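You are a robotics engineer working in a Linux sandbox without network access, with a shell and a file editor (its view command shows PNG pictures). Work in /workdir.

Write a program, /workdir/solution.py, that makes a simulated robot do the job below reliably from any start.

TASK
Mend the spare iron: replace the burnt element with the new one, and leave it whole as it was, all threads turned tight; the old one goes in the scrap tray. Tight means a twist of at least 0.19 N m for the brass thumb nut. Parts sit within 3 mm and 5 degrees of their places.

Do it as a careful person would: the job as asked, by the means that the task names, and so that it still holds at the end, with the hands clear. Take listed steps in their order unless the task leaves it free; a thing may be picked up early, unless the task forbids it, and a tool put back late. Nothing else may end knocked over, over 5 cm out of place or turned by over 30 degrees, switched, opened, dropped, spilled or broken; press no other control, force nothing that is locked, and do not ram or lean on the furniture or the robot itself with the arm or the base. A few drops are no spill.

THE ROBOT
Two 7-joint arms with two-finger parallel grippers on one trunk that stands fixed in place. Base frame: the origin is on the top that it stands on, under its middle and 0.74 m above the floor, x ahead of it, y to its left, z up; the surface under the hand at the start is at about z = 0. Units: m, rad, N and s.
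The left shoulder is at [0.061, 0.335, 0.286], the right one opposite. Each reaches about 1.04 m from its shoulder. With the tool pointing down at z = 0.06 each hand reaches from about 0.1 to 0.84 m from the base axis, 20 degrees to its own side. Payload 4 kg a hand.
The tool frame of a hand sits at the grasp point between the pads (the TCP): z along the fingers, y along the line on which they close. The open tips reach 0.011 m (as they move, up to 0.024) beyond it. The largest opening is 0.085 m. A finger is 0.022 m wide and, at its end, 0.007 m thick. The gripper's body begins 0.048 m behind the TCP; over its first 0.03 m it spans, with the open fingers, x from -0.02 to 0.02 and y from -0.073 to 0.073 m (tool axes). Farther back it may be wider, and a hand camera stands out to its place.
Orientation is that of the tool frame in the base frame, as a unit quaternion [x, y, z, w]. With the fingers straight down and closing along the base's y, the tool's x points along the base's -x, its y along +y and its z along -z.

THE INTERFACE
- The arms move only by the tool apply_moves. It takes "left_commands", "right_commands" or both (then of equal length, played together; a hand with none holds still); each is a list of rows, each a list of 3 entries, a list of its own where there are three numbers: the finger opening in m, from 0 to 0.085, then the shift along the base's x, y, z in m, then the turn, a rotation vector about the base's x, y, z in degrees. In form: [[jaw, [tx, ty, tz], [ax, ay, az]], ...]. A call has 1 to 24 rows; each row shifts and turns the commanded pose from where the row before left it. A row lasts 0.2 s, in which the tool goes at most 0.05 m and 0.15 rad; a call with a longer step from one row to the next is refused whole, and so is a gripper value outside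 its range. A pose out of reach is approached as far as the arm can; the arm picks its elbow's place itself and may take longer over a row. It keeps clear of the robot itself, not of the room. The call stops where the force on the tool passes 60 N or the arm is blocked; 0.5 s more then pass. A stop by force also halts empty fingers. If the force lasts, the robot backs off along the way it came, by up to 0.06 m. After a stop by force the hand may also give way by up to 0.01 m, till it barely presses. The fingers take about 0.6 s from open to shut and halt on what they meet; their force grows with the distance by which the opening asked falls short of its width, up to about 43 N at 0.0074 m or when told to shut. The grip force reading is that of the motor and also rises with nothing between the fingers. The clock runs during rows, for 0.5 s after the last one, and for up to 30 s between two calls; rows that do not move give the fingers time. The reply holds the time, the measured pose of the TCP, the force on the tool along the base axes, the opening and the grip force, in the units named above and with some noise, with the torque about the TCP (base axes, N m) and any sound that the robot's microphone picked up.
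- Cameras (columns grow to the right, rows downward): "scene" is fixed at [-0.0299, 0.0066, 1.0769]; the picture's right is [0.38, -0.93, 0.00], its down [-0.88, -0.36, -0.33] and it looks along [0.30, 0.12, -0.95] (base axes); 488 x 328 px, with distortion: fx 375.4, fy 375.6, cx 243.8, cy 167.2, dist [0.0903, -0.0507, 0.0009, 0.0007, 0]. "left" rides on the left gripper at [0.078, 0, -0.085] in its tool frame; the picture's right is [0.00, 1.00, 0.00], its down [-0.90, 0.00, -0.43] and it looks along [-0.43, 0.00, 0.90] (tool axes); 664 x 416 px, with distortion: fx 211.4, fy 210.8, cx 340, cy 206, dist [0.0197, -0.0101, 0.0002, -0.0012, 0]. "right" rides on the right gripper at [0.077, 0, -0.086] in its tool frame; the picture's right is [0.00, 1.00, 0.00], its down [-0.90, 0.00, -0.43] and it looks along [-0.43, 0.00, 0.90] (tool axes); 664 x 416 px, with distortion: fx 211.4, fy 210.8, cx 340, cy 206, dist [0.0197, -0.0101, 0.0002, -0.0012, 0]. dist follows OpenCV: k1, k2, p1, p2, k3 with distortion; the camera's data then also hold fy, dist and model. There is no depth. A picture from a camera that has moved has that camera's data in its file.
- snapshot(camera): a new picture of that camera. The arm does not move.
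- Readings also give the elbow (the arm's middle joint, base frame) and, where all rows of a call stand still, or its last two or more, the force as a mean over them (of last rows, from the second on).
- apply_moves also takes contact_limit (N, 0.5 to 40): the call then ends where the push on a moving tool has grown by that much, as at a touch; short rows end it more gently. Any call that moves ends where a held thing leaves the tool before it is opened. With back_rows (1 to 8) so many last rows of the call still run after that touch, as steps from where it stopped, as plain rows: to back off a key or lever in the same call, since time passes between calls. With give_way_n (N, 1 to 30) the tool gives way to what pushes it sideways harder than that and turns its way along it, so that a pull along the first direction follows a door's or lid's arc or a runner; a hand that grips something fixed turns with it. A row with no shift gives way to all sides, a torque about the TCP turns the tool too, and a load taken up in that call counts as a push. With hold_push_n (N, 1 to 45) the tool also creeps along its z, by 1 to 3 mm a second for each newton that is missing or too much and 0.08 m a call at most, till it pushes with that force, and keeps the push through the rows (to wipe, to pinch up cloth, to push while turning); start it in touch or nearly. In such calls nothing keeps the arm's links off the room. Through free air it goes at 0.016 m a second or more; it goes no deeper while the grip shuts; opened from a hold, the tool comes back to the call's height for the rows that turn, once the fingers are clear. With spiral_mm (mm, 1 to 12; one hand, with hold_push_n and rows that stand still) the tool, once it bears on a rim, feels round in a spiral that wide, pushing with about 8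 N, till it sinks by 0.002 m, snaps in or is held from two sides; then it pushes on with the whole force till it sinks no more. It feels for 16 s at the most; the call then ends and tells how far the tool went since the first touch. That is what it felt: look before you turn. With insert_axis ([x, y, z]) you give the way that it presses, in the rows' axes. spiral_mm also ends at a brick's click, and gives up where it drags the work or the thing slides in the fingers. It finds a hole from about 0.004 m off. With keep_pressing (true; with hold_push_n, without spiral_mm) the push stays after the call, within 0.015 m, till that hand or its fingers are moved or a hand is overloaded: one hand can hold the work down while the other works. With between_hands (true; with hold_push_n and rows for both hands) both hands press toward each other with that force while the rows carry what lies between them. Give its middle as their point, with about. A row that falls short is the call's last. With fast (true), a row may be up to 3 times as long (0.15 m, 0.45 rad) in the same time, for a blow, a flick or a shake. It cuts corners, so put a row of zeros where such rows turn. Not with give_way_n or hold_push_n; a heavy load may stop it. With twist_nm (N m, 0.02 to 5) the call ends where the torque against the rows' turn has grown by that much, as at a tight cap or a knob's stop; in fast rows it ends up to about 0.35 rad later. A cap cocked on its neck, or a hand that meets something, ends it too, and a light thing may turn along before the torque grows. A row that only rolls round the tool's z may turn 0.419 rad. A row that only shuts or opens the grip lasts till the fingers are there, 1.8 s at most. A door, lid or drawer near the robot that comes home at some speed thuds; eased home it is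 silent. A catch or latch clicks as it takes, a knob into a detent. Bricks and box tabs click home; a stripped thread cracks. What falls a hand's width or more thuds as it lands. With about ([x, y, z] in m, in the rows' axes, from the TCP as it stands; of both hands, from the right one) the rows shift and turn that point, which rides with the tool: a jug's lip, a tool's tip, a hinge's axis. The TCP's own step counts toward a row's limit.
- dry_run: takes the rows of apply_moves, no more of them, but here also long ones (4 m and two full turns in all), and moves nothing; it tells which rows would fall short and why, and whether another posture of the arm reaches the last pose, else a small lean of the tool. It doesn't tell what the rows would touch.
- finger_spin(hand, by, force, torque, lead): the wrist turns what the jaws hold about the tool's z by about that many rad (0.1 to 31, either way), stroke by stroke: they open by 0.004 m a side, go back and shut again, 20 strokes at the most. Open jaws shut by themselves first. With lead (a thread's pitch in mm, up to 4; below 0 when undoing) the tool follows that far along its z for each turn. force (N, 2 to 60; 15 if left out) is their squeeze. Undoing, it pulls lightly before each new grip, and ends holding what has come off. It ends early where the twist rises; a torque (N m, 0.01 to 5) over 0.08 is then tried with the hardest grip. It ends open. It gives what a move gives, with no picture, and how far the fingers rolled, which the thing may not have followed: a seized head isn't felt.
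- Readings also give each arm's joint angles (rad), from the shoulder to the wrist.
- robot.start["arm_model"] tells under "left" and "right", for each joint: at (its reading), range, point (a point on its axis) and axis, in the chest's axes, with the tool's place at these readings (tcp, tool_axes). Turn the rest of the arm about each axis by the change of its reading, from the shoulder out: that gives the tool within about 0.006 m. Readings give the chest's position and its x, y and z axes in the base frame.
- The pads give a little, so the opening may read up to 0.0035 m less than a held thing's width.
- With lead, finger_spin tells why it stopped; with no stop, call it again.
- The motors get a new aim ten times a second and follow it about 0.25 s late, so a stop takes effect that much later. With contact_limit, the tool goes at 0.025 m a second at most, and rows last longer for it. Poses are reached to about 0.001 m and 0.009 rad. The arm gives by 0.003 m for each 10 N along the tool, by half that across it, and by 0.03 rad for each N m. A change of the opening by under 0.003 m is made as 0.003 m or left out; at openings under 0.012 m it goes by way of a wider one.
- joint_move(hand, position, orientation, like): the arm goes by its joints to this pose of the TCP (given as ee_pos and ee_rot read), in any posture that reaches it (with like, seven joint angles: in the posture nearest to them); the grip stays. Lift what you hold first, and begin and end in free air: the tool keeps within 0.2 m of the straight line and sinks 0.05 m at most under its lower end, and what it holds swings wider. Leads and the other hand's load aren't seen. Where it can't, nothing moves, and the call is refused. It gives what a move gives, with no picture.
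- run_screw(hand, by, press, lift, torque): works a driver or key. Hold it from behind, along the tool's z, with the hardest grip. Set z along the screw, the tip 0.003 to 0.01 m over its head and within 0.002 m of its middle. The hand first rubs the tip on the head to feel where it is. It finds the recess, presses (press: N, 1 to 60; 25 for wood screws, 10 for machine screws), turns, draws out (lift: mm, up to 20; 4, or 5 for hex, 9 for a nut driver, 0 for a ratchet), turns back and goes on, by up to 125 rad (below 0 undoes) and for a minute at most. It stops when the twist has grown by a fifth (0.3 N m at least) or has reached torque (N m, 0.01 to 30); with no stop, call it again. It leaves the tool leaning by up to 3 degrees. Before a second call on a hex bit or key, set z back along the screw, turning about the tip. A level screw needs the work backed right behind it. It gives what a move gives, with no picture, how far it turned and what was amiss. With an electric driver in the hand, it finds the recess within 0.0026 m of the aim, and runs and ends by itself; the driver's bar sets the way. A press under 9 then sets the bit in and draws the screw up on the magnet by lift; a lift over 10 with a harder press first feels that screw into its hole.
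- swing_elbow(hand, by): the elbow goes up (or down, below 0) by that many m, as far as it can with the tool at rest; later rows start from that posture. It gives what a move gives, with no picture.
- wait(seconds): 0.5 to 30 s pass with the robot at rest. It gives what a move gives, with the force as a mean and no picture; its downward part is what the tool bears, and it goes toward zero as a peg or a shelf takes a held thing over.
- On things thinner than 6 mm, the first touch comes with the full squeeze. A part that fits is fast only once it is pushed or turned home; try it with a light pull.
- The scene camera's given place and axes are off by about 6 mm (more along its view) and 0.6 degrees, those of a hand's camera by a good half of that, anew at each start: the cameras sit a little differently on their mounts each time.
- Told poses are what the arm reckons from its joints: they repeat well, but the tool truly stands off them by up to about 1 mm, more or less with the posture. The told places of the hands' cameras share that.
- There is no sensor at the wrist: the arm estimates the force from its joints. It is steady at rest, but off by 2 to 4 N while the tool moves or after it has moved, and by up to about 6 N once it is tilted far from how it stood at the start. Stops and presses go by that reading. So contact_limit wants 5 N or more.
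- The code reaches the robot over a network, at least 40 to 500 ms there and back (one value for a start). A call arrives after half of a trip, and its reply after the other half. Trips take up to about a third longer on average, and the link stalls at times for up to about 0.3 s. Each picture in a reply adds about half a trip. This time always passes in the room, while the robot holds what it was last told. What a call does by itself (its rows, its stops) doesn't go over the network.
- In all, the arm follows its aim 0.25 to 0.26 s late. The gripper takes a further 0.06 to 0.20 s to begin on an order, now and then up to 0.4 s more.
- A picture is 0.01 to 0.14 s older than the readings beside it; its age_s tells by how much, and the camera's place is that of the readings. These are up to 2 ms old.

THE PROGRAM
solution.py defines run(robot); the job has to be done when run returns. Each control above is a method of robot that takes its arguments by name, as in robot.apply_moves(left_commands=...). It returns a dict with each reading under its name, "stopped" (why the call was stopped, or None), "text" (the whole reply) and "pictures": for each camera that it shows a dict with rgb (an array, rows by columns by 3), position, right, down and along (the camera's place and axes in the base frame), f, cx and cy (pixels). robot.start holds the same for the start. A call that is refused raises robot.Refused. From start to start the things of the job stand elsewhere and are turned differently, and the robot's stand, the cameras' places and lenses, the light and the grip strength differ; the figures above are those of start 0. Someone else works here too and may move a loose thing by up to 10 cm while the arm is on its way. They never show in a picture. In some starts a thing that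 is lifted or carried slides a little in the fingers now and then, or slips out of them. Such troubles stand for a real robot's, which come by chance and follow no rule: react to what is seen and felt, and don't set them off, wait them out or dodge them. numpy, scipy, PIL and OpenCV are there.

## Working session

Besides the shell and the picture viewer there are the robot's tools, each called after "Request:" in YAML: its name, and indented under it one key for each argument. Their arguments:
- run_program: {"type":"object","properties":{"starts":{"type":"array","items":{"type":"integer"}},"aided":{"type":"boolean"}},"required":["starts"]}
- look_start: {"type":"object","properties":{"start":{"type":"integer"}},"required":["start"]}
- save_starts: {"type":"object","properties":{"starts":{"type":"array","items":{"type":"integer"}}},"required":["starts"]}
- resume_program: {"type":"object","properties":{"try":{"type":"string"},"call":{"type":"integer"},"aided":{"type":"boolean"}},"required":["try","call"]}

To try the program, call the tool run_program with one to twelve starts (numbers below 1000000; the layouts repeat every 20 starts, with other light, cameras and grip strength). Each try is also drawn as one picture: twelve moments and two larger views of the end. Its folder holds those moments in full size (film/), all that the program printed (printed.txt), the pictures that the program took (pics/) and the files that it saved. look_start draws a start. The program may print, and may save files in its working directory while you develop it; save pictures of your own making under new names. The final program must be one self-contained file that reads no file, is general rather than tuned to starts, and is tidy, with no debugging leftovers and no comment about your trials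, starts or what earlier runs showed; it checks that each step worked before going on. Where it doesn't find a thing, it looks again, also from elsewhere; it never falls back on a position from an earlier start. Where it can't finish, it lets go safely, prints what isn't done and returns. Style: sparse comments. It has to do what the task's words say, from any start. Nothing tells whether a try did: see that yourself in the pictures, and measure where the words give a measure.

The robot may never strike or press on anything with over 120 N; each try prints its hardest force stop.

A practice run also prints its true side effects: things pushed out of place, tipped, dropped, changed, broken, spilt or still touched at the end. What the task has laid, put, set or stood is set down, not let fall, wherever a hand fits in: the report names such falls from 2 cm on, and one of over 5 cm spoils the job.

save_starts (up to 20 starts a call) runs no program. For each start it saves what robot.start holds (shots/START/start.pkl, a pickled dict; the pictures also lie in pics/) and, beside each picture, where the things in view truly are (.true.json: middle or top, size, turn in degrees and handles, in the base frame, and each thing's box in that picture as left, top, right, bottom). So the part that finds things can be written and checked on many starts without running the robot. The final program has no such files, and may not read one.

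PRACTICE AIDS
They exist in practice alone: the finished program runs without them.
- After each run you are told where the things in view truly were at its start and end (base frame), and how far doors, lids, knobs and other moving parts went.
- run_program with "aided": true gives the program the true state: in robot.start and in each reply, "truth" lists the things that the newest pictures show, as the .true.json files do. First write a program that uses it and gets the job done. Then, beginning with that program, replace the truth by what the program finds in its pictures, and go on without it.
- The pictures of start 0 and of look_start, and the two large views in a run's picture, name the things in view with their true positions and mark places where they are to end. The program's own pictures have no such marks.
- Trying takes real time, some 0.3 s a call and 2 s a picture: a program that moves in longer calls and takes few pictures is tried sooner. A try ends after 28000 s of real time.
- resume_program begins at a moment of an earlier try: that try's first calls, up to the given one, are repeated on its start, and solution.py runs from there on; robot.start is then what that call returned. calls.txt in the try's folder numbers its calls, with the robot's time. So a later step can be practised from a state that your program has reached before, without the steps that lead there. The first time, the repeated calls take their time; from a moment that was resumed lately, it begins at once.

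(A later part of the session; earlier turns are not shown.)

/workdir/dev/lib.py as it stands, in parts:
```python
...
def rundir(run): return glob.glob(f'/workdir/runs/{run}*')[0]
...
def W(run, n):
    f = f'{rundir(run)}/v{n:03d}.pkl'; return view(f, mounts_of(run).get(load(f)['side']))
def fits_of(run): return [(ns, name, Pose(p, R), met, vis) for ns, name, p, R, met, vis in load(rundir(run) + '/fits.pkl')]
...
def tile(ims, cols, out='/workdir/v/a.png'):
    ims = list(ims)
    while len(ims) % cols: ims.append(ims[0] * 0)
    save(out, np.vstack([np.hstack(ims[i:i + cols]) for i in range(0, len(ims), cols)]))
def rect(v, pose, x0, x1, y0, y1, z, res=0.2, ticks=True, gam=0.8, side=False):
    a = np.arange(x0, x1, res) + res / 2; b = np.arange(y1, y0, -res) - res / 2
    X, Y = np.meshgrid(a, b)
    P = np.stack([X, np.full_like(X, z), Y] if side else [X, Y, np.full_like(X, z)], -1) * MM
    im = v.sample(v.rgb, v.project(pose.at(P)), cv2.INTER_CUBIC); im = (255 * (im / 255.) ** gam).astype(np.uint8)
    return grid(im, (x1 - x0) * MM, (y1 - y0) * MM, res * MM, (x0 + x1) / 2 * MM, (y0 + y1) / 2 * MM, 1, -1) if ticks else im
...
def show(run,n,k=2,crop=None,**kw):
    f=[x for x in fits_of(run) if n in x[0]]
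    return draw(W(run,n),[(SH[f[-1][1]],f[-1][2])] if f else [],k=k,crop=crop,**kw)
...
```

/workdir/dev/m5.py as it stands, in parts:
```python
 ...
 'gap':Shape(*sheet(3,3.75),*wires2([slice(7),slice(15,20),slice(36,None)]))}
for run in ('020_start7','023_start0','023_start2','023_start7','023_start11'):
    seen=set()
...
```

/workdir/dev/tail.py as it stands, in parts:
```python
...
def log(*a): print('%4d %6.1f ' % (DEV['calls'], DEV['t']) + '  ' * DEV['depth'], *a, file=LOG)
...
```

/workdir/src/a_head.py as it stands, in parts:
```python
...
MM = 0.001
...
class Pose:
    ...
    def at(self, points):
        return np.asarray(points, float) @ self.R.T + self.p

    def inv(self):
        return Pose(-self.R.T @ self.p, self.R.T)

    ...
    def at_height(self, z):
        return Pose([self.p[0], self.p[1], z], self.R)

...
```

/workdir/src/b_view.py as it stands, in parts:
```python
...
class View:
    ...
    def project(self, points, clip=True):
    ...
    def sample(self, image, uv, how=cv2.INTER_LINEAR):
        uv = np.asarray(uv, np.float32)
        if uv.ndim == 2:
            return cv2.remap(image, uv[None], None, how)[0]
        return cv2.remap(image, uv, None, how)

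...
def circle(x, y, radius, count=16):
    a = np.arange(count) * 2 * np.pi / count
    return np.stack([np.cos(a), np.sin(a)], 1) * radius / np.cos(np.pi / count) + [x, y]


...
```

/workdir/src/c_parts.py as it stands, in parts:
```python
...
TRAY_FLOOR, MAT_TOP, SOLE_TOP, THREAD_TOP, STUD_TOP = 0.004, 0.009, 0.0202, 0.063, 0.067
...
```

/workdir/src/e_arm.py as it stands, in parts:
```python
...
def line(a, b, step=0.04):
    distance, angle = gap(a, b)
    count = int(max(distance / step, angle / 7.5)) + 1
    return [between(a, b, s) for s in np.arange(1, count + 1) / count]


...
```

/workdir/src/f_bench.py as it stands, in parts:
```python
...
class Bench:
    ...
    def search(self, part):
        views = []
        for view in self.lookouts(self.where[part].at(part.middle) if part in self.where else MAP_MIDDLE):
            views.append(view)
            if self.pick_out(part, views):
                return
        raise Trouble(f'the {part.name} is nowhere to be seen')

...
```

```bash
cd /workdir && awk '/===== 7/,/===== 8/' runs/024_start13/log.txt | cut -c1-200 | head -120
```

```text
 257  441.4  ===== 7 fit the pressure plate
 257  441.4  plan pressure plate [(281.2 74.2 23.2 y-89.98 t0.00)] -> [left (88.0 0.0 36.0 y-0.00 t0.00) (281.2 74.2 23.2 y-89.98 t0.00)]
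 257  441.4  take left pressure plate (88.0 0.0 36.0 y-0.00 t0.00)
 260  446.2    go (426.2 -149.8 85.7 y-89.89 t0.00) err (-0.1 -0.1 -0.3 a0.3) F [1. 0. 1.]
 261  446.2    look 64 left (426.1 -149.9 85.4 y-89.68 t0.16) w 0.0339 F [1.3 0.5 0.8]
 261  446.2    settle [v64] pressure plate (429.9 -61.5 0.4 y-90.91 t0.03) d [-0.3  3.8  0.8] [-0.   -0.03 -1.02] met 0.55 vis 0.83
 261  446.2    settle [v64] pressure plate (422.1 -58.3 1.8 y-90.78 t2.51) d [-3.5 -3.9  2.1] [ 2.37  0.82 -0.87] met 0.63 vis 0.82
 262  447.5    search pressure plate
 262  447.5      route left 0.180 30 of 31 rows 24 cost 0.000
 267  460.6      look 65 right (359.8 -162.1 199.3 y179.89 t0.16) w 0.0853 F [0.5 0.4 0.6]
 267  460.6        settle [v65] pressure plate (458.3 -152.3 -0.4 y-89.22 t0.03) d [-1.6  3.8 -0.4] [-0.    0.03 -1.22] met 1.00 vis 0.92
 267  460.6      pick_out pressure plate [v65] -> True
 267  460.6  plan pressure plate [(281.2 74.2 23.2 y-89.98 t0.00)] -> [right (88.0 0.0 36.0 y-0.00 t0.00) (281.2 74.2 23.2 y-89.98 t0.00)]
 267  460.6  take right pressure plate (88.0 0.0 36.0 y-0.00 t0.00)
 270  468.9    go (459.5 -240.3 85.5 y-89.22 t0.00) err (-0.3 0.3 -0.4 a0.2) F [-1. -0.  1.]
 271  468.9    look 66 right (459.2 -240.0 85.1 y-89.27 t0.16) w 0.0339 F [-0.6 -0.3  0.6]
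 271  468.9    settle [v66] pressure plate (459.0 -153.4 -0.6 y-89.24 t0.07) d [ 1.1  0.7 -0.1] [ 0.01  0.07 -0.01] met 0.97 vis 0.83
 272  472.2    feel right (460.2 -241.4 35.3 y-89.24 t0.00) -> 0.0000
 273  472.2    look 67 right (460.4 -241.1 35.4 y-89.27 t0.11) w 0.0339 F [-0.7 -0.5  1.1]
 273  472.2    settle [v67] pressure plate (459.2 -153.4 -0.4 y-89.23 t0.10) d [0.  0.2 0.4] [0.   0.1  0.01] met 0.96 vis 0.72
 274  473.4  lift right
 275  474.8    feel right (460.2 -241.3 50.3 y-89.24 t0.02) 20 -> 0.0000
 277  476.2    look 68 right (460.2 -241.1 75.6 y-89.27 t0.16) w 0.0128 F [-0.8 -0.8 -4.7]
 277  476.2    settle [v68] pressure plate (459.6 -153.7 40.0 y-89.24 t0.28) d [0.6 0.6 0.4] [0.01 0.24 0.03] met 0.90 vis 0.62
 277  476.2  sight_iron right
 277  476.2    route right 0.122 0 of 1 rows 9 cost 0.000
 279  481.4    go (215.7 -13.1 121.0 y-90.02 t0.24) err (0.3 0.0 -0.8 a0.2) F [-0.  0. -3.]
 280  481.4    look 69 right (216.0 -13.1 120.2 y-90.08 t0.41) w 0.0128 F [-0.5  0.2 -3.3]
 281  483.7    go (345.7 -13.1 121.0 y-90.02 t0.24) err (-0.5 0.7 0.4 a0.2) F [-1.  0. -1.]
 282  483.7    look 70 right (345.2 -12.4 121.4 y-90.08 t0.41) w 0.0128 F [-0.7  0.4 -1.2]
 283  485.6    go (280.7 -13.1 121.0 y-90.02 t0.24) err (-0.3 -0.1 -0.4 a0.2) F [ 0. -1. -3.]
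 283  485.6    settle [v69 v70] sole (281.0 75.2 20.0 y-89.86 t0.16) d [-1.  -0.2 -0.2] [0.01 0.16 0.12] met 1.00 vis 0.42
 283  485.6  thread_on right pressure plate
 284  485.6    look 71 right (280.4 -13.2 120.6 y-90.08 t0.41) w 0.0128 F [ 0.  -0.7 -3. ]
 284  485.6    settle [v71] pressure plate (281.1 73.9 84.6 y-90.04 t0.15) d [ 0.1 -0.1  0.2] [0.   0.04 0.01] met 0.89 vis 0.62
 285  486.8    go (280.7 -12.0 108.9 y-89.90 t0.28) err (0.2 0.3 -0.4 a0.2) F [-1. -1. -3.]
 286  486.8    look 72 right (280.9 -11.7 108.5 y-90.08 t0.41) w 0.0128 F [-0.8 -1.3 -2.9]
 286  486.8    settle [v72] pressure plate (281.8 75.3 72.9 y-89.89 t0.19) d [0.  0.2 0.4] [ 0.   -0.05  0.15] met 0.83 vis 0.61
 287  487.8    go (280.2 -12.0 105.3 y-90.05 t0.23) err (0.3 -0.2 0.1 a0.2) F [-0. -1. -3.]
 288  489.0      !! apply_moves {'contact_limit': 6} stopped in row 3 (right hand): the force on the tool changed by as much as was asked; the commanded pose now lies on the row's line, as far along a
 290  490.9    feel right (280.2 -12.0 94.3 y-90.05 t0.23) 6 -> 0.0000
 291  490.9    look 73 right (280.5 -12.5 95.0 y-90.08 t0.41) w 0.0128 F [-1.   0.3 -2.6]
 291  490.9    settle [v73] pressure plate (281.0 74.8 59.6 y-89.94 t0.11) d [-0.3 -0.4  0.2] [ 0.    0.12 -0.05] met 0.93 vis 0.61
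 292  492.7    !! apply_moves {'contact_limit': 12} stopped in row 5 (right hand): the force on the tool changed by as much as was asked; the commanded pose now lies on the row's line, as far along as
 294  494.8    !! apply_moves {'contact_limit': 12} stopped in row 4 (right hand): the force on the tool changed by as much as was asked; the commanded pose now lies on the row's line, as far along as
 294  494.8  feel right (280.8 -12.2 57.6 y-90.00 t0.36) 12 -> 0.0305
 294  494.8  TROUBLE the pressure plate does not go down
 294  494.8  free_hands 
 295  496.2    put_aside right
 295  496.2      free_spot pressure plate right (87.4 -0.5 35.4 y-0.14 t0.36) (426.4 -59.5 0.0 y-89.86 t0.00) -> (426.4 -59.5 0.0 y-89.86 t0.00)
 295  496.2      set_down right (426.4 -59.5 0.0 y-89.86 t0.00)
 295  496.2        route right 0.121 0 of 1 rows 7 cost 0.000
 297  499.3        go (426.1 -146.9 75.4 y-90.00 t0.36) err (0.2 0.2 -0.8 a0.2) F [-0. -1. -3.]
 298  499.3        look 74 right (426.3 -146.7 74.6 y-90.16 t0.32) w 0.0128 F [-0.4 -1.3 -3.2]
 298  499.3        settle [v74] pressure plate (427.0 -59.4 39.5 y-90.07 t0.26) d [0.1 0.2 0.2] [ 0.    0.23 -0.04] met 0.97 vis 0.62
 299  500.3        go (425.9 -146.6 72.5 y-89.96 t0.58) err (0.3 -0.3 0.1 a0.3) F [-0. -0. -3.]
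 300  502.8        feel right (425.9 -146.6 34.5 y-89.96 t0.58) -> 0.0000
 300  502.8        release right pressure plate
 303  505.4        look 75 right (425.7 -146.1 84.4 y-90.00 t0.51) w 0.0264 F [-1.8 -1.1  1. ]
 303  505.4        settle [v75] pressure plate (426.6 -58.7 -0.5 y-89.97 t0.07) d [-0.8  0.3 -0.5] [ 0.01  0.07 -0.11] met 0.93 vis 0.81
 305  508.1  find_iron 
 308  512.9    look 76 right (281.9 -27.1 200.0 y179.89 t0.00) w 0.0847 F [-0.6  0.9 -0.1]
 308  512.9    settle [v76] sole (280.3 76.0 20.2 y-89.58 t0.00) d [-0.8 -0.7 -0. ] [-0.    0.    0.29] met 0.97 vis 0.60
 308  512.9  plan pressure plate [(280.3 76.0 23.2 y-89.58 t0.00)] -> [right (88.0 0.0 36.0 y-0.00 t0.00) (280.3 76.0 23.2 y-89.58 t0.00)]
 308  512.9  take right pressure plate (88.0 0.0 36.0 y-0.00 t0.00)
 311  518.9    go (426.7 -146.7 85.4 y-89.97 t0.00) err (-0.2 -0.3 -0.2 a0.3) F [-1. -0.  1.]
 312  518.9    look 77 right (426.5 -147.0 85.2 y-89.68 t0.16) w 0.0345 F [-0.6 -0.1  1. ]
 312  518.9    settle [v77] pressure plate (426.7 -58.7 -0.6 y-90.01 t0.07) d [ 0.1  0.1 -0.1] [-0.    0.07 -0.04] met 0.93 vis 0.83
 313  522.2    feel right (426.7 -146.7 35.3 y-90.01 t0.00) -> 0.0000
 314  522.2    look 78 right (426.7 -146.3 35.0 y-89.68 t0.16) w 0.0345 F [-0.4  0.2  1. ]
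 314  522.2    settle [v78] pressure plate (426.5 -58.8 -0.6 y-89.95 t0.13) d [ 0.1 -0.2  0.1] [0.   0.13 0.06] met 0.93 vis 0.72
 315  523.6  lift right
 316  525.0    feel right (426.7 -146.7 50.2 y-89.94 t0.03) 20 -> 0.0000
 318  526.3    look 79 right (426.6 -147.2 75.0 y-90.32 t0.11) w 0.0128 F [-0.2 -0.2 -3.9]
 318  526.3    settle [v79] pressure plate (427.3 -59.7 39.9 y-90.12 t0.32) d [0.6 0.2 0.8] [0.   0.23 0.21] met 0.97 vis 0.61
 318  526.3  sight_iron right
 318  526.3    route right 0.121 0 of 1 rows 7 cost 0.000
 320  529.7    go (215.4 -11.8 120.6 y-89.78 t0.23) err (0.8 -0.6 0.8 a0.2) F [-0.  0. -2.]
 321  529.7    look 80 right (216.2 -12.4 121.4 y-89.84 t0.36) w 0.0128 F [-0.2  0.1 -2.2]
 322  532.0    go (345.4 -10.8 120.6 y-89.78 t0.23) err (-1.3 0.0 -0.5 a0.2) F [-0. -0. -4.]
 323  532.0    look 81 right (344.1 -10.8 120.1 y-89.84 t0.41) w 0.0128 F [-0.3 -0.4 -4.2]
 324  533.3    go (280.4 -11.3 120.6 y-89.78 t0.23) err (-0.7 -0.5 0.0 a0.1) F [-1. -0. -4.]
 324  533.3    settle [v80 v81] sole (281.2 75.8 19.9 y-89.97 t0.14) d [ 0.2  0.9 -0.3] [ 0.01  0.14 -0.4 ] met 0.95 vis 0.41
 324  533.3  thread_on right pressure plate
 325  533.3    look 82 right (279.7 -11.8 120.6 y-89.84 t0.26) w 0.0128 F [-1.1 -0.5 -3.8]
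 325  533.3    settle [v82] pressure plate (280.0 74.4 75.7 y-89.79 t1.70) d [ 1.1  0.3 -9.3] [ 0.   -1.68 -0.16] met 0.88 vis 0.65
 326  535.0    go (280.6 -11.7 115.3 y-90.02 t1.45) err (-0.1 -0.1 -1.1 a0.2) F [-0. -0. -4.]
 327  535.0    look 83 right (280.5 -11.8 114.2 y-89.84 t1.46) w 0.0128 F [-0.1 -0.3 -3.6]
 327  535.0    settle [v83] pressure plate (280.5 75.8 72.4 y-89.76 t0.08) d [-0.1 -0.3  0.5] [0.   0.07 0.03] met 0.83 vis 0.64
 328  536.0    go (280.9 -11.8 111.9 y-90.05 t1.38) err (0.3 0.8 -0.9 a0.2) F [-0.  0. -4.]
 329  537.3      !! apply_moves {'contact_limit': 6} stopped in row 3 (right hand): the force on the tool changed by as much as was asked; the commanded pose now lies on the row's line, as far along a
 331  539.3    feel right (280.9 -11.8 100.9 y-90.05 t1.38) 6 -> 0.0000
 332  539.3    look 84 right (281.6 -12.2 100.6 y-89.84 t1.13) w 0.0128 F [-1.1 -2.7 -3. ]
 332  539.3    settle [v84] pressure plate (281.6 75.2 58.6 y-89.82 t0.18) d [-0.   0.   0.3] [-0.    0.43 -0.06] met 0.85 vis 0.64
 333  540.9    !! apply_moves {'contact_limit': 12} stopped in row 5 (right hand): the force on the tool changed by as much as was asked; the commanded pose now lies on the row's line, as far along as
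 335  543.0    !! apply_moves {'contact_limit': 12} stopped in row 4 (right hand): the force on the tool changed by as much as was asked; the commanded pose now lies on the row's line, as far along as
 335  543.0  feel right (281.0 -11.5 64.5 y-89.99 t0.95) 12 -> 0.0298
 335  543.0  TROUBLE the pressure plate does not go down
 335  543.0  free_hands 
 336  544.4    put_aside right
 336  544.4      free_spot pressure plate right (87.3 -0.3 42.3 y-0.02 t0.95) (426.3 -59.2 0.0 y-89.97 t0.00) -> (426.3 -59.2 0.0 y-89.97 t0.00)
 336  544.4      set_down right (426.3 -59.2 0.0 y-89.97 t0.00)
 336  544.4        route right 0.128 0 of 1 rows 7 cost 0.000
 337  546.7        !! apply_moves {} stopped in row 7 (right hand): the held thing left the tool; the commanded pose is now the measured one
 337  546.7    give_up_load right
 339  548.9  find_iron 
 342  553.9    look 85 right (281.4 -26.6 199.9 y179.66 t0.16) w 0.0853 F [-0.3  0.3  0.7]
 342  553.9    settle [v85] sole (280.3 76.2 20.2 y-89.57 t0.00) d [-0.4 -0.9 -0. ] [-0.   0.   0.4] met 0.98 vis 0.60
 342  553.9  plan pressure plate [(280.3 76.2 23.2 y-89.57 t0.00)] -> [right (88.0 0.0 36.0 y-0.00 t0.00) (280.3 76.2 23.2 y-89.57 t0.00)]
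 342  553.9  take right pressure plate (88.0 0.0 36.0 y-0.00 t0.00)
 345  560.0    go (426.6 -146.8 85.2 y-89.95 t0.00) err (0.1 0.2 -0.8 a0.3) F [-0. -1.  1.]
 346  560.0    look 86 right (426.7 -146.6 84.4 y-90.08 t0.26) w 0.0336 F [-0.5 -0.8  1.3]
 346  560.0    settle [v86] pressure plate (437.7 -63.2 -0.4 y-88.37 t0.10) d [ 4.4 11.2  0.4] [0.   0.1  1.58] met 1.00 vis 0.80
 347  561.1  plan pressure plate [(280.3 76.2 23.2 y-89.57 t0.00)] -> [right (88.0 0.0 36.0 y-0.00 t0.00) (280.3 76.2 23.2 y-89.57 t0.00)]
 347  561.1  take right pressure plate (88.0 0.0 36.0 y-0.00 t0.00)
 348  561.9    go (440.2 -151.2 85.5 y-88.37 t0.00) err (-0.1 0.3 -0.4 a0.3) F [-2. -0.  1.]
 349  561.9    look 87 right (440.1 -150.9 85.1 y-88.54 t0.26) w 0.0336 F [-1.9 -0.3  0.9]
 349  561.9    settle [v87] pressure plate (437.8 -63.2 -0.4 y-88.39 t0.07) d [0.  0.1 0.2] [ 0.01  0.07 -0.02] met 0.96 vis 0.82
 350  565.3    feel right (440.3 -151.2 35.5 y-88.39 t0.00) -> 0.0000
 351  565.3    look 88 right (440.4 -151.1 35.7 y-88.54 t0.26) w 0.0336 F [-0.3 -0.5  0.8]
```

```bash
cd /workdir && cat dev/lib.py dev/ed.py dev/r1.py; ls runs/024_start13 | head -20
```

```text
import sys, glob, pickle, os
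sys.path.insert(0, '/workdir/dev')
from tools import save, up, grid, load
for _f in sorted(glob.glob('/workdir/src/[a-g]_*.py')): exec(compile(open(_f).read(), _f, 'exec'))
np.set_printoptions(suppress=True, linewidth=200, precision=3)
def view(f, mount=None):
    d = load(f); pic = dict(d['pic'])
    if pic['rgb'].ndim < 3: pic['rgb'] = cv2.imdecode(pic['rgb'], 1)
    if mount is None: mount = d.get('mount', np.zeros(6))
    v = View(pic, Pose(d['p'], d['R']), d['w'], mount); v.truth = d.get('truth'); v.name = f; v.side = d.get('side'); v.mount = mount; return v
def rundir(run): return glob.glob(f'/workdir/runs/{run}*')[0]
def mounts_of(run):
    fs = sorted(glob.glob(rundir(run) + '/state*.pkl'))
    return dict(zip(('left', 'right'), np.array(load(fs[-1])['mounts']))) if fs else {}
def W(run, n):
    f = f'{rundir(run)}/v{n:03d}.pkl'; return view(f, mounts_of(run).get(load(f)['side']))
def fits_of(run): return [(ns, name, Pose(p, R), met, vis) for ns, name, p, R, met, vis in load(rundir(run) + '/fits.pkl')]
def ps(p): return '(%.1f %.1f %.1f y%.2f t%.2f)' % (*p.p * 1000, p.yaw, p.tilt)
def draw(v, items=(), k=2, crop=None, mask=True, gam=1):
    im = up(v.rgb, k)
    if gam != 1: im = (255 * (im / 255.) ** gam).astype(np.uint8)
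    if mask:
        cs, _ = cv2.findContours(up(v.mask, k), cv2.RETR_LIST, cv2.CHAIN_APPROX_SIMPLE); cv2.drawContours(im, cs, -1, (0, 255, 255), 1)
    for shape, pose in items:
        t = trace(v, shape, pose, 2); m = misses(v, shape, pose, t)
        for p, mm, w in zip(v.project(shape.seen_from(v, pose, t[0])[0]), m, t[3]):
            cv2.circle(im, tuple(int(round(c * 16)) for c in (p + .5) * k - .5), 14, (0, 255, 0) if abs(mm) < .7 and w > .3 else (255, 0, 0), -1, cv2.LINE_AA, 4)
    if crop: im = im[crop[1] * k:crop[3] * k, crop[0] * k:crop[2] * k]
    im = np.ascontiguousarray(im); cv2.putText(im, v.name[-28:], (4, 14), 0, 0.5, (255, 255, 0), 1)
    return im
def tile(ims, cols, out='/workdir/v/a.png'):
    ims = list(ims)
    while len(ims) % cols: ims.append(ims[0] * 0)
    save(out, np.vstack([np.hstack(ims[i:i + cols]) for i in range(0, len(ims), cols)]))
def rect(v, pose, x0, x1, y0, y1, z, res=0.2, ticks=True, gam=0.8, side=False):
    a = np.arange(x0, x1, res) + res / 2; b = np.arange(y1, y0, -res) - res / 2
    X, Y = np.meshgrid(a, b)
    P = np.stack([X, np.full_like(X, z), Y] if side else [X, Y, np.full_like(X, z)], -1) * MM
    im = v.sample(v.rgb, v.project(pose.at(P)), cv2.INTER_CUBIC); im = (255 * (im / 255.) ** gam).astype(np.uint8)
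    return grid(im, (x1 - x0) * MM, (y1 - y0) * MM, res * MM, (x0 + x1) / 2 * MM, (y0 + y1) / 2 * MM, 1, -1) if ticks else im
MOUNTS = pickle.load(open('/workdir/dev/mounts.pkl', 'rb'))
def V(run, name, key=None):
    f = glob.glob(f'/workdir/runs/{run}*/{name}.pkl')[0]
    return view(f, MOUNTS[key][0])
def tpose(v, name, back, z):
    t = [t for t in v.truth if name in t['name'] and 'foot_top_z' in t][0]
    return Pose([*t['centre'][:2], z], yaw=t['yaw']) @ Pose([-back * MM, 0, 0])
SH={p.name:p.shape for p in (MAT,TRAY,BURNT,NEW,PLATE,COVER,*NUTS)}; SH['cover held']=COVER.held; SH['sole']=SOLE
def show(run,n,k=2,crop=None,**kw):
    f=[x for x in fits_of(run) if n in x[0]]
    return draw(W(run,n),[(SH[f[-1][1]],f[-1][2])] if f else [],k=k,crop=crop,**kw)
PARTS={p.name:p for p in (MAT,TRAY,BURNT,NEW,PLATE,COVER,*NUTS)}
def table_of(run,k=99):
    S=load(f'{rundir(run)}/state{k}.pkl'); t=cv2.imdecode(np.frombuffer(S['table'],np.uint8),0); im=np.dstack([t*200]*3).astype(np.uint8)
    for n,(p,R) in S['where'].items():
        cv2.polylines(im,[np.stack(cell(PARTS[n].at(Pose(p,np.array(R)))[0][:len(PARTS[n].footprint)])[::-1],1).astype(np.int32)],True,(255,0,0))
    for b in ([0,0],[.061,.335],[.061,-.335]): cv2.circle(im,[int(c) for c in cell(b)[::-1]],30,(0,128,255))
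    return np.ascontiguousarray(im[:,150:520][::-1])
def sub(f, a, b):
    f = '/workdir/src/' + [n for n in __import__('os').listdir('/workdir/src') if n.startswith(f + '_')][0]
    s = open(f).read(); assert s.count(a) == 1, (f, s.count(a), a); open(f, 'w').write(s.replace(a, b))
def swap(f, start, end, new):
    """Replaces from the text start up to (not including) the text end."""
    f = '/workdir/src/' + [n for n in __import__('os').listdir('/workdir/src') if n.startswith(f + '_')][0]
    s = open(f).read(); assert s.count(start) == 1, (f, start); a = s.index(start); b = s.index(end, a + 1) if end else len(s)
    open(f, 'w').write(s[:a] + new + s[b:])
exec(open('/workdir/dev/lib.py').read())
class Rb: pass
def bench(run,k,st):
    Rb.start=load(f'shots/{st}/start.pkl'); job=Job(Rb); S=load(f'{rundir(run)}/state{k}.pkl'); P=lambda p: Pose(p[0],np.array(p[1]))
    job.where={PARTS[n]:P(p) for n,p in S['where'].items()}; job.iron=P(S['iron']); job.table=cv2.imdecode(np.frombuffer(S['table'],np.uint8),0); return job
if __name__=='__main__':
    job=bench('023_start0',5,0); arm=job.arms[1]; d=load(rundir('023_start0')+'/v067.pkl')
    arm.aim=arm.pose=Pose(d['p'],d['R']); arm.joints=d['q']; arm.load=BURNT; arm.hold=grip_on(BURNT,0,-15).inv(); print(d['q'], load(rundir('023_start0')+'/v068.pkl')['q'])
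    target=job.hand_for(arm,Pose([.2949,.3237,.004],yaw=108.65),.05)
    path=arm.route(target,.181,(0,.5),-.06)
    h=job.heights(BURNT); im=np.dstack([(h/0.3*255).clip(0,255).astype(np.uint8)]*3)
    for p in path[::4]:
        q=(p@arm.hold).at(BURNT.footprint); cv2.polylines(im,[np.stack(cell(q)[::-1],1).astype(np.int32)],True,(255,0,0)); print(ps(p), q[40].round(3))
    save('v/a.png',up(np.ascontiguousarray(im[250:650,150:520][::-1]),2))
calls.txt
film
film.png
fits.pkl
log.txt
pics
printed.txt
solution.py
state1.pkl
state2.pkl
state3.pkl
state4.pkl
state5.pkl
state6.pkl
state7.pkl
state99.pkl
v001.pkl
v002.pkl
v003.pkl
v004.pkl
```

```bash
cd /workdir && for s in 0 2 9 10 12 13 15; do echo "--- $s"; awk '/===== 6/,/===== 9/' runs/024_start$s/log.txt | grep -E "=====|feel|stopped|TROUBLE" | sed -E 's/stopped in (row [0-9]+).*/\1/' | grep -vE "t0.00\) -> 0.0000| 20 ->" | cut -c1-120; done
```

```text
--- 0
 230  449.5  ===== 6 fit the new element
 257  500.2    feel left (281.1 135.9 87.8 y-90.06 t0.55) 6 -> 0.0000
 259  503.2  feel left (281.8 135.9 48.1 y-90.01 t0.44) 12 -> 0.0000
 262  506.0  ===== 7 fit the pressure plate
 285  532.5    feel left (281.2 85.6 94.7 y-89.88 t0.09) 6 -> 0.0000
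 287  535.6  feel left (281.2 85.6 58.2 y-90.07 t0.70) 12 -> 0.0000
 290  538.2  ===== 8 fit the cover
 311  563.5      !! apply_moves {'contact_limit': 6} row 2
 313  565.7      !! apply_moves {'contact_limit': 6} row 3
 313  565.7    feel left (281.1 83.4 123.9 y-89.78 t0.58) 6 -> 0.0112
 320  571.6    feel left (280.8 83.7 123.7 y-89.86 t0.43) 6 -> 0.0000
 322  573.3  feel left (281.3 83.5 113.5 y-89.86 t0.53) 12 -> 0.0000
 325  576.1  ===== 9 screw the heel nut on tight
--- 2
 226  409.2  ===== 6 fit the new element
 231  422.4    feel right (280.3 -445.2 30.7 y-148.58 t10.00) -> 0.0000
 247  438.8    feel right (228.4 -61.7 89.2 y-89.74 t9.77) 6 -> 0.0000
 249  441.8  feel right (228.1 -61.8 49.5 y-89.74 t9.85) 12 -> 0.0000
 252  444.4  ===== 7 fit the pressure plate
 281  485.6    feel right (228.6 -115.0 95.3 y-90.00 t0.06) 6 -> 0.0000
 283  487.5    !! apply_moves {'contact_limit': 12} row 4
 285  490.9  feel right (228.2 -115.0 58.3 y-89.94 t0.25) 12 -> 0.0000
 288  493.7  ===== 8 fit the cover
 310  519.1    feel right (228.2 -117.3 123.4 y-90.09 t0.56) 6 -> 0.0000
 312  520.6  feel right (228.2 -117.5 113.7 y-90.04 t0.55) 12 -> 0.0000
 315  523.3  ===== 9 screw the heel nut on tight
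--- 9
 224  448.4  ===== 6 fit the new element
 230  463.2    feel left (274.0 -321.0 29.6 y-45.35 t5.00) -> 0.0000
 250  495.6    feel left (278.6 -12.6 89.1 y-89.70 t8.64) 6 -> 0.0000
 252  499.0  feel left (278.3 -12.6 49.2 y-89.68 t8.75) 12 -> 0.0000
 255  502.0  ===== 7 fit the pressure plate
 278  538.7    feel right (278.6 -66.8 94.6 y-89.54 t0.33) 6 -> 0.0000
 280  541.0    !! apply_moves {'contact_limit': 12} row 5
 282  543.5    !! apply_moves {'contact_limit': 12} row 4
 282  543.5  feel right (278.7 -67.2 58.2 y-89.56 t0.30) 12 -> 0.0308
 282  543.5  TROUBLE the pressure plate does not go down
 288  553.8          !! apply_moves {'contact_limit': 8} row 10
 290  556.2          !! apply_moves {'contact_limit': 8} row 2
 290  556.2        feel right (434.6 -241.1 34.5 y-89.61 t0.22) -> 0.0036
 320  597.3      !! apply_moves {'contact_limit': 6} row 3
 322  599.8    feel right (278.3 -65.7 95.8 y-89.46 t0.23) 6 -> 0.0000
 324  602.1    !! apply_moves {'contact_limit': 12} row 5
 326  605.7  feel right (278.9 -66.5 59.0 y-89.43 t0.60) 12 -> 0.0000
 329  608.3  ===== 8 fit the cover
 350  636.4    feel right (278.4 -69.5 124.2 y-89.66 t0.58) 6 -> 0.0000
 352  638.3  feel right (278.6 -68.8 114.1 y-89.73 t0.22) 12 -> 0.0000
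 355  641.3  ===== 9 screw the heel nut on tight
--- 10
 235  493.8  ===== 6 fit the new element
 259  539.1    feel left (278.7 41.2 88.1 y-90.24 t0.46) 6 -> 0.0000
 261  542.7  feel left (278.7 41.2 48.2 y-90.29 t0.50) 12 -> 0.0000
 264  545.9  ===== 7 fit the pressure plate
 285  578.1    feel left (278.5 -10.2 98.2 y-89.93 t0.84) 6 -> 0.0000
 287  581.6  feel left (278.8 -9.9 61.3 y-90.05 t0.78) 12 -> 0.0000
 290  584.8  ===== 8 fit the cover
 311  617.6    feel left (278.1 -11.9 123.4 y-89.89 t0.38) 6 -> 0.0000
 313  619.7  feel left (278.5 -11.7 113.4 y-89.94 t0.38) 12 -> 0.0000
 316  622.9  ===== 9 screw the heel nut on tight
--- 12
 231  404.6  ===== 6 fit the new element
 253  433.1    feel right (278.8 134.5 87.9 y-90.12 t0.38) 6 -> 0.0000
 260  437.4    feel right (278.8 134.1 87.9 y-89.85 t0.31) 6 -> 0.0000
 262  440.3  feel right (278.7 134.4 47.6 y-89.84 t0.43) 12 -> 0.0000
 265  442.4  ===== 7 fit the pressure plate
 286  463.9    feel right (278.4 83.8 93.7 y-90.28 t0.18) 6 -> 0.0000
 288  465.5    !! apply_moves {'contact_limit': 12} row 4
 290  468.1    !! apply_moves {'contact_limit': 12} row 6
 292  470.5    !! apply_moves {'contact_limit': 12} row 6
 294  472.6    !! apply_moves {'contact_limit': 12} row 4
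 294  472.6  feel right (279.8 83.2 55.1 y-89.48 t0.49) 12 -> 0.0156
 294  472.6  TROUBLE the pressure plate does not go down
 300  480.9        feel right (423.3 -58.9 34.6 y-89.63 t6.03) -> 0.0000
 329  512.4    feel right (278.8 82.9 94.7 y-90.02 t0.02) 6 -> 0.0000
 331  514.1    !! apply_moves {'contact_limit': 12} row 5
 333  516.2    !! apply_moves {'contact_limit': 12} row 4
 333  516.2  feel right (279.1 82.7 58.1 y-89.70 t0.13) 12 -> 0.0301
 333  516.2  TROUBLE the pressure plate does not go down
 339  524.0        feel right (423.7 -57.2 35.0 y-89.81 t0.56) -> 0.0000
 368  556.5      !! apply_moves {'contact_limit': 6} row 3
 370  558.6      !! apply_moves {'contact_limit': 6} row 2
 370  558.6    feel right (278.7 82.9 93.7 y-90.22 t0.45) 6 -> 0.0015
 372  561.3  feel right (279.9 82.3 56.3 y-90.42 t1.22) 12 -> 0.0000
 375  564.0  ===== 8 fit the cover
 398  594.9      !! apply_moves {'contact_limit': 6} row 2
 400  596.9      !! apply_moves {'contact_limit': 6} row 3
 400  596.9    feel left (280.6 83.4 123.9 y-89.58 t0.34) 6 -> 0.0115
 407  601.5    feel left (279.8 83.0 123.9 y-89.79 t0.09) 6 -> 0.0000
 409  602.8  feel left (280.3 83.1 113.6 y-89.73 t0.21) 12 -> 0.0000
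 412  604.9  ===== 9 screw the heel nut on tight
--- 13
 228  400.4  ===== 6 fit the new element
 236  421.6    feel left (314.1 -320.7 29.1 y-93.81 t5.00) -> 0.0000
 252  436.1    feel left (280.6 39.1 88.2 y-89.92 t5.44) 6 -> 0.0000
 254  438.9  feel left (280.5 39.3 48.6 y-89.96 t5.44) 12 -> 0.0000
 257  441.4  ===== 7 fit the pressure plate
 288  489.0      !! apply_moves {'contact_limit': 6} row 3
 290  490.9    feel right (280.2 -12.0 94.3 y-90.05 t0.23) 6 -> 0.0000
 292  492.7    !! apply_moves {'contact_limit': 12} row 5
 294  494.8    !! apply_moves {'contact_limit': 12} row 4
 294  494.8  feel right (280.8 -12.2 57.6 y-90.00 t0.36) 12 -> 0.0305
 294  494.8  TROUBLE the pressure plate does not go down
 300  502.8        feel right (425.9 -146.6 34.5 y-89.96 t0.58) -> 0.0000
 329  537.3      !! apply_moves {'contact_limit': 6} row 3
 331  539.3    feel right (280.9 -11.8 100.9 y-90.05 t1.38) 6 -> 0.0000
 333  540.9    !! apply_moves {'contact_limit': 12} row 5
 335  543.0    !! apply_moves {'contact_limit': 12} row 4
 335  543.0  feel right (281.0 -11.5 64.5 y-89.99 t0.95) 12 -> 0.0298
 335  543.0  TROUBLE the pressure plate does not go down
 337  546.7        !! apply_moves {} row 7
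 366  579.2      !! apply_moves {'contact_limit': 6} row 3
 368  582.0    feel right (281.0 -11.5 95.1 y-90.00 t0.10) 6 -> 0.0000
 370  583.8    !! apply_moves {'contact_limit': 12} row 5
 372  585.8    !! apply_moves {'contact_limit': 12} row 3
 372  585.8  feel right (281.1 -11.2 58.1 y-90.09 t0.68) 12 -> 0.0305
 372  585.8  TROUBLE the pressure plate does not go down
 372  585.8  ===== 99 take the hands away
--- 15
 225  384.3  ===== 6 fit the new element
 249  425.4    feel left (281.3 35.7 88.5 y-90.04 t0.37) 6 -> 0.0000
 251  428.3  feel left (281.2 35.7 48.2 y-90.05 t0.54) 12 -> 0.0000
 254  430.9  ===== 7 fit the pressure plate
 276  454.8    feel left (281.7 -15.2 95.0 y-89.99 t0.06) 6 -> 0.0000
 278  457.6  feel left (281.4 -14.0 57.6 y-89.42 t0.92) 12 -> 0.0000
 281  460.6  ===== 8 fit the cover
 302  483.6    feel left (281.1 -17.1 122.8 y-89.95 t0.65) 6 -> 0.0000
 304  485.0  feel left (281.3 -17.2 113.4 y-89.91 t1.27) 12 -> 0.0000
 307  487.3  ===== 9 screw the heel nut on tight
```

```bash
cd /workdir && sed -n '283,296p' runs/024_start13/calls.txt | cut -c1-400; python - <<'E'
exec(open('dev/lib.py').read())
tile([show('024_start13',n,2,(170,60,510,360),gam=0.8) for n in (72,73,84,63)],2)
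E
```

```text
283 485.6 s apply_moves
284 485.7 s snapshot
285 486.8 s apply_moves
286 486.9 s snapshot
287 487.8 s apply_moves
288 489.0 s apply_moves
289 489.8 s apply_moves
290 490.9 s apply_moves
291 491.0 s snapshot
292 492.7 s apply_moves
293 493.5 s apply_moves
294 494.8 s apply_moves
295 496.2 s apply_moves
296 498.3 s apply_moves
```

View /workdir/v/a.png

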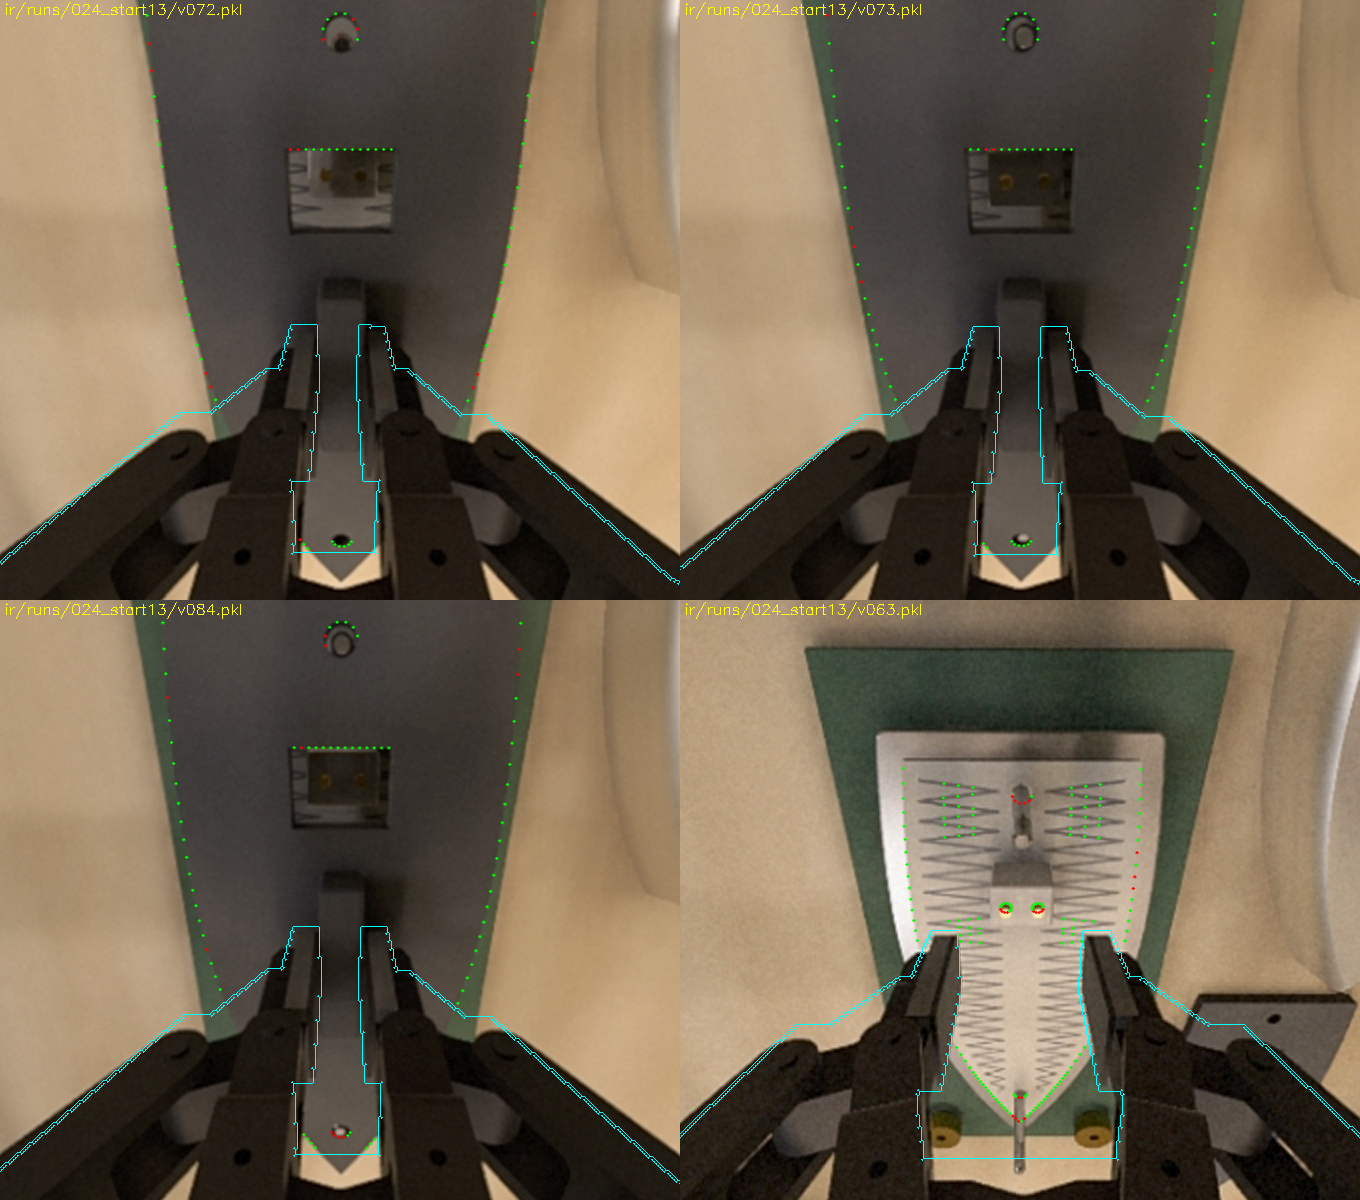

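```bash
cd /workdir && awk '/===== 5/,/===== 7/' runs/024_start13/log.txt | grep -E "look|sole|=====" | cut -c1-150; python - <<'E'
exec(open('dev/lib.py').read())
ims=[]
for run,ns in (('024_start13',(63,)),('024_start12',(63,64,65)),):
  pass
v=W('024_start13',63); iron=Pose([.2812,.0742,0],yaw=-89.98)
# side-on rectification of the plane through the stud, facing along x
def studview(v,iron,x):
    a=np.arange(-10,10,0.05); b=np.arange(72,18,-0.05); Y,Z=np.meshgrid(a,b)
    P=np.stack([np.full_like(Y,x),Y,Z],-1)*MM
    im=v.sample(v.rgb,v.project(iron.at(P)),cv2.INTER_CUBIC)
    for z in range(20,72,5):
        r=int((72-z)/0.05); cv2.line(im,(0,r),(30,r),(255,0,0),1); cv2.putText(im,str(z),(32,r+4),0,0.45,(255,0,0),1)
    for y in range(-4,5): cv2.line(im,(int((y+10)/0.05),0),(int((y+10)/0.05),20),(255,0,0),1)
    return im
tile([studview(v,iron,181),studview(v,iron,0)],2)
E
```

```text
 202  355.2  ===== 5 put the burnt element in the scrap tray
 205  360.9  look 48 left (372.5 316.4 200.1 y179.89 t0.26) w 0.0853 F [ 1.  -0.1 -0.6]
 210  376.3    look 49 right (280.6 36.6 99.6 y90.08 t0.16) w 0.0464 F [-0.1 -0.6  0.9]
 212  379.7    look 50 right (281.2 38.5 48.6 y90.08 t0.16) w 0.0464 F [-1.4  0.5  0.5]
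 216  384.8    look 51 right (281.4 38.5 110.9 y90.08 t0.00) w 0.0241 F [ 0.2 -0.8 -0.5]
 221  393.5  look 52 right (294.6 257.9 82.1 y-102.34 t0.26) w 0.0241 F [-1.1 -0.3 -0.9]
 223  394.5    look 53 right (295.6 257.5 73.1 y-102.34 t0.26) w 0.0241 F [-1.8  0.1 -0.1]
 228  400.4    look 54 right (295.9 256.4 81.5 y-102.34 t0.58) w 0.0380 F [-0.3 -0.4 -0.3]
 228  400.4     T soleplate [0.281, -0.028, 0.038] -90.0 0
 228  400.4  ===== 6 fit the new element
 235  418.2    look 55 left (314.8 -322.0 81.0 y-93.73 t4.95) w 0.0464 F [ 0.8 -0.9  0.9]
 237  421.6    look 56 left (313.7 -320.9 29.1 y-93.73 t4.95) w 0.0464 F [ 1.4  0.2 -0.1]
 241  425.7    look 57 left (313.9 -320.5 69.7 y-93.73 t4.95) w 0.0241 F [ 2.4  0.1 -2.6]
 244  430.0    look 58 left (214.9 38.0 114.1 y-90.24 t5.51) w 0.0241 F [ 3.1 -0.1 -1.8]
 246  431.5    look 59 left (345.9 38.7 113.6 y-89.68 t5.35) w 0.0241 F [ 1.2 -0.9 -1.9]
 247  432.8    settle [v58 v59] sole (281.2 74.2 19.7 y-89.98 t0.00) d [-0.8  0.5 -0.5] [ 0. -0.  0.] met 1.00 vis 0.29
 248  432.8    look 60 left (280.2 38.6 114.4 y-89.93 t5.43) w 0.0241 F [ 1.8 -1.2 -0.4]
 250  433.9    look 61 left (280.6 38.5 101.9 y-89.93 t5.43) w 0.0241 F [ 1.7 -0.4  0.4]
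 253  436.1    look 62 left (280.0 39.5 88.1 y-90.00 t5.76) w 0.0241 F [ 1.3 -0.9  0.7]
 257  441.4  look 63 left (280.9 39.2 99.1 y-89.92 t5.27) w 0.0380 F [ 1.2  0.5 -0.3]
 257  441.4     T soleplate [0.281, -0.028, 0.038] -90.0 0
 257  441.4  ===== 7 fit the pressure plate
```

View /workdir/v/a.png

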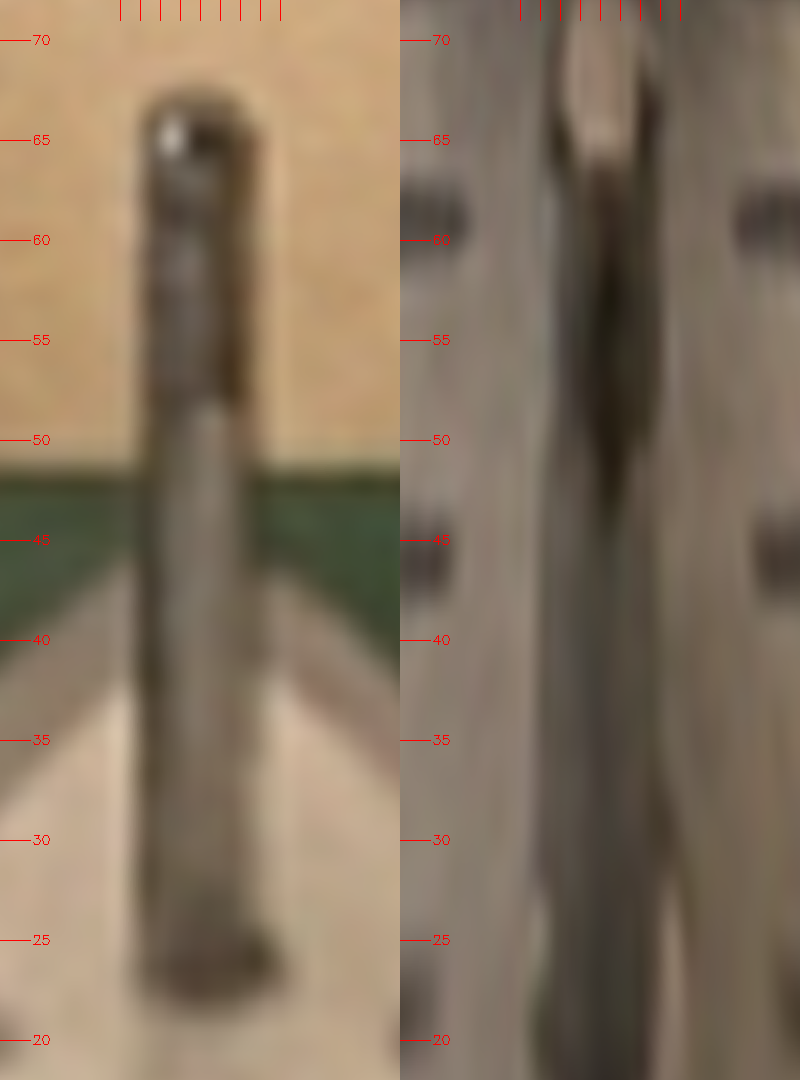

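```bash
cd /workdir && cat > dev/h1.py <<'E'
exec(open('/workdir/dev/lib.py').read())
import re
def cases(runs, part):
    for run in runs:
        L=open(rundir(run)+'/log.txt').read().split('\n'); F=fits_of(run); cur=None
        for i,l in enumerate(L):
            if 'thread_on' in l: cur=l
            if cur and part in cur and re.search(r'feel .* 6 ->',l) and 'look' in L[i+1]:
                n=int(L[i+1].split('look')[1].split()[0])
                nxt=[x for x in L[i+3:i+14] if 'feel' in x or '!!' in x]
                stall=('stall' if '!!' in nxt[0] and '12}' in nxt[0] else 'pass' if ' 12 ->' in nxt[0] else 'again')
                sole=[f for f in F if f[1]=='sole' and max(f[0])<n][-1][2]
                yield run,n,[f for f in F if f[0]==[n]][0][2],sole,stall,cur.split()[3]
RUNS=['023_start7','023_start11']+['024_start%d'%s for s in (0,2,9,10,12,13,15)]
if __name__=='__main__':
    ims=[]
    for run,n,pose,sole,stall,side in cases(RUNS,'plate'):
        v=W(run,n); pair=[]
        for x in (0,181):
            im=rect(v,pose,x-8,x+8,-8,8,8,0.1,False,0.6)
            cv2.circle(im,(80,80),41,(0,255,0),1); 
            s=pose.inv().at(sole.at_height(STUD_TOP).at([x*MM,0,0]))/MM
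            cv2.drawMarker(im,(int(80+(s[0]-x)*10),int(80-s[1]*10)),(255,0,0),0,8); pair.append(im)
        im=np.ascontiguousarray(np.hstack(pair)); cv2.putText(im,f'{run[2:]} {n} {side} {stall} z{pose.p[2]*1e3:.0f}',(2,12),0,0.45,(255,255,0),1); ims.append(im)
    tile(ims,4)
E
python dev/h1.py
```

```text
(no output)
```

View /workdir/v/a.png

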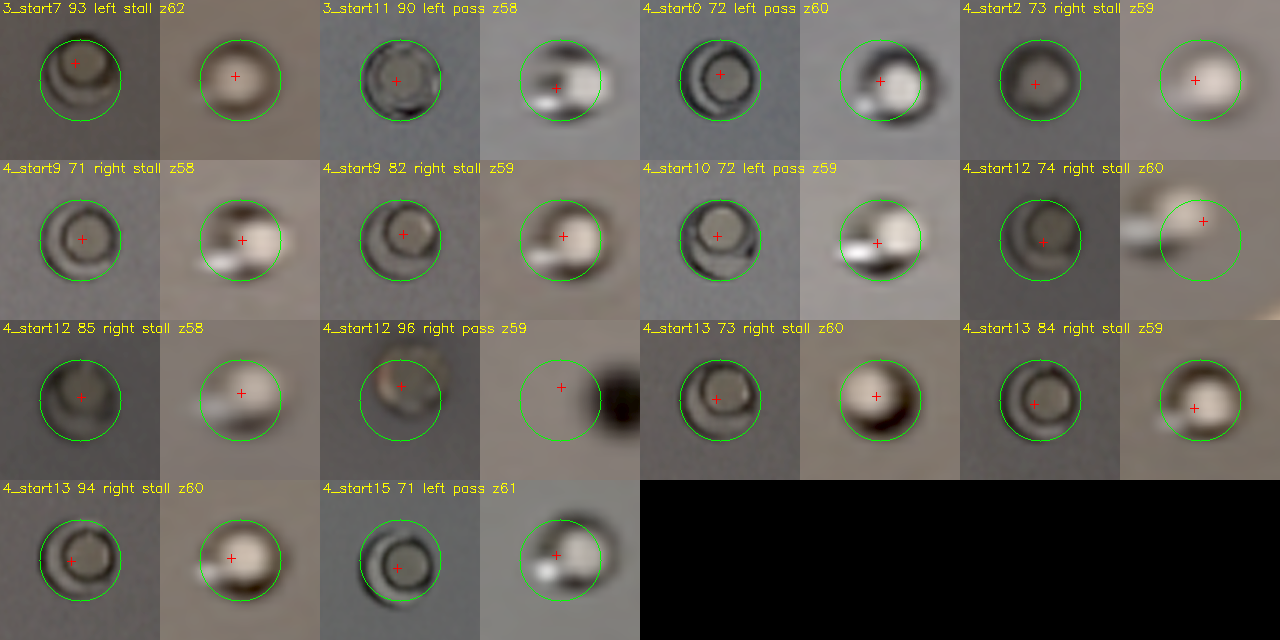

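```bash
cd /workdir && python - <<'E'
exec(open('dev/lib.py').read())
run='024_start13'; F=[f for f in fits_of(run) if f[1]=='sole' and len(f[0])==2]
print([f[0] for f in F])
G=[f for f in fits_of('024_start12') if f[1]=='sole' and len(f[0])==2]; print([f[0] for f in G])
tile([show(run,n,2,(170,20,510,380),gam=0.8) for n in F[0][0]+F[1][0]]+[show('024_start12',n,2,(170,20,510,380),gam=0.8) for n in G[-1][0]],3)
E
```

```text
[[58, 59], [69, 70], [80, 81], [90, 91]]
[[58, 59], [70, 71], [81, 82], [92, 93], [101, 102]]
```

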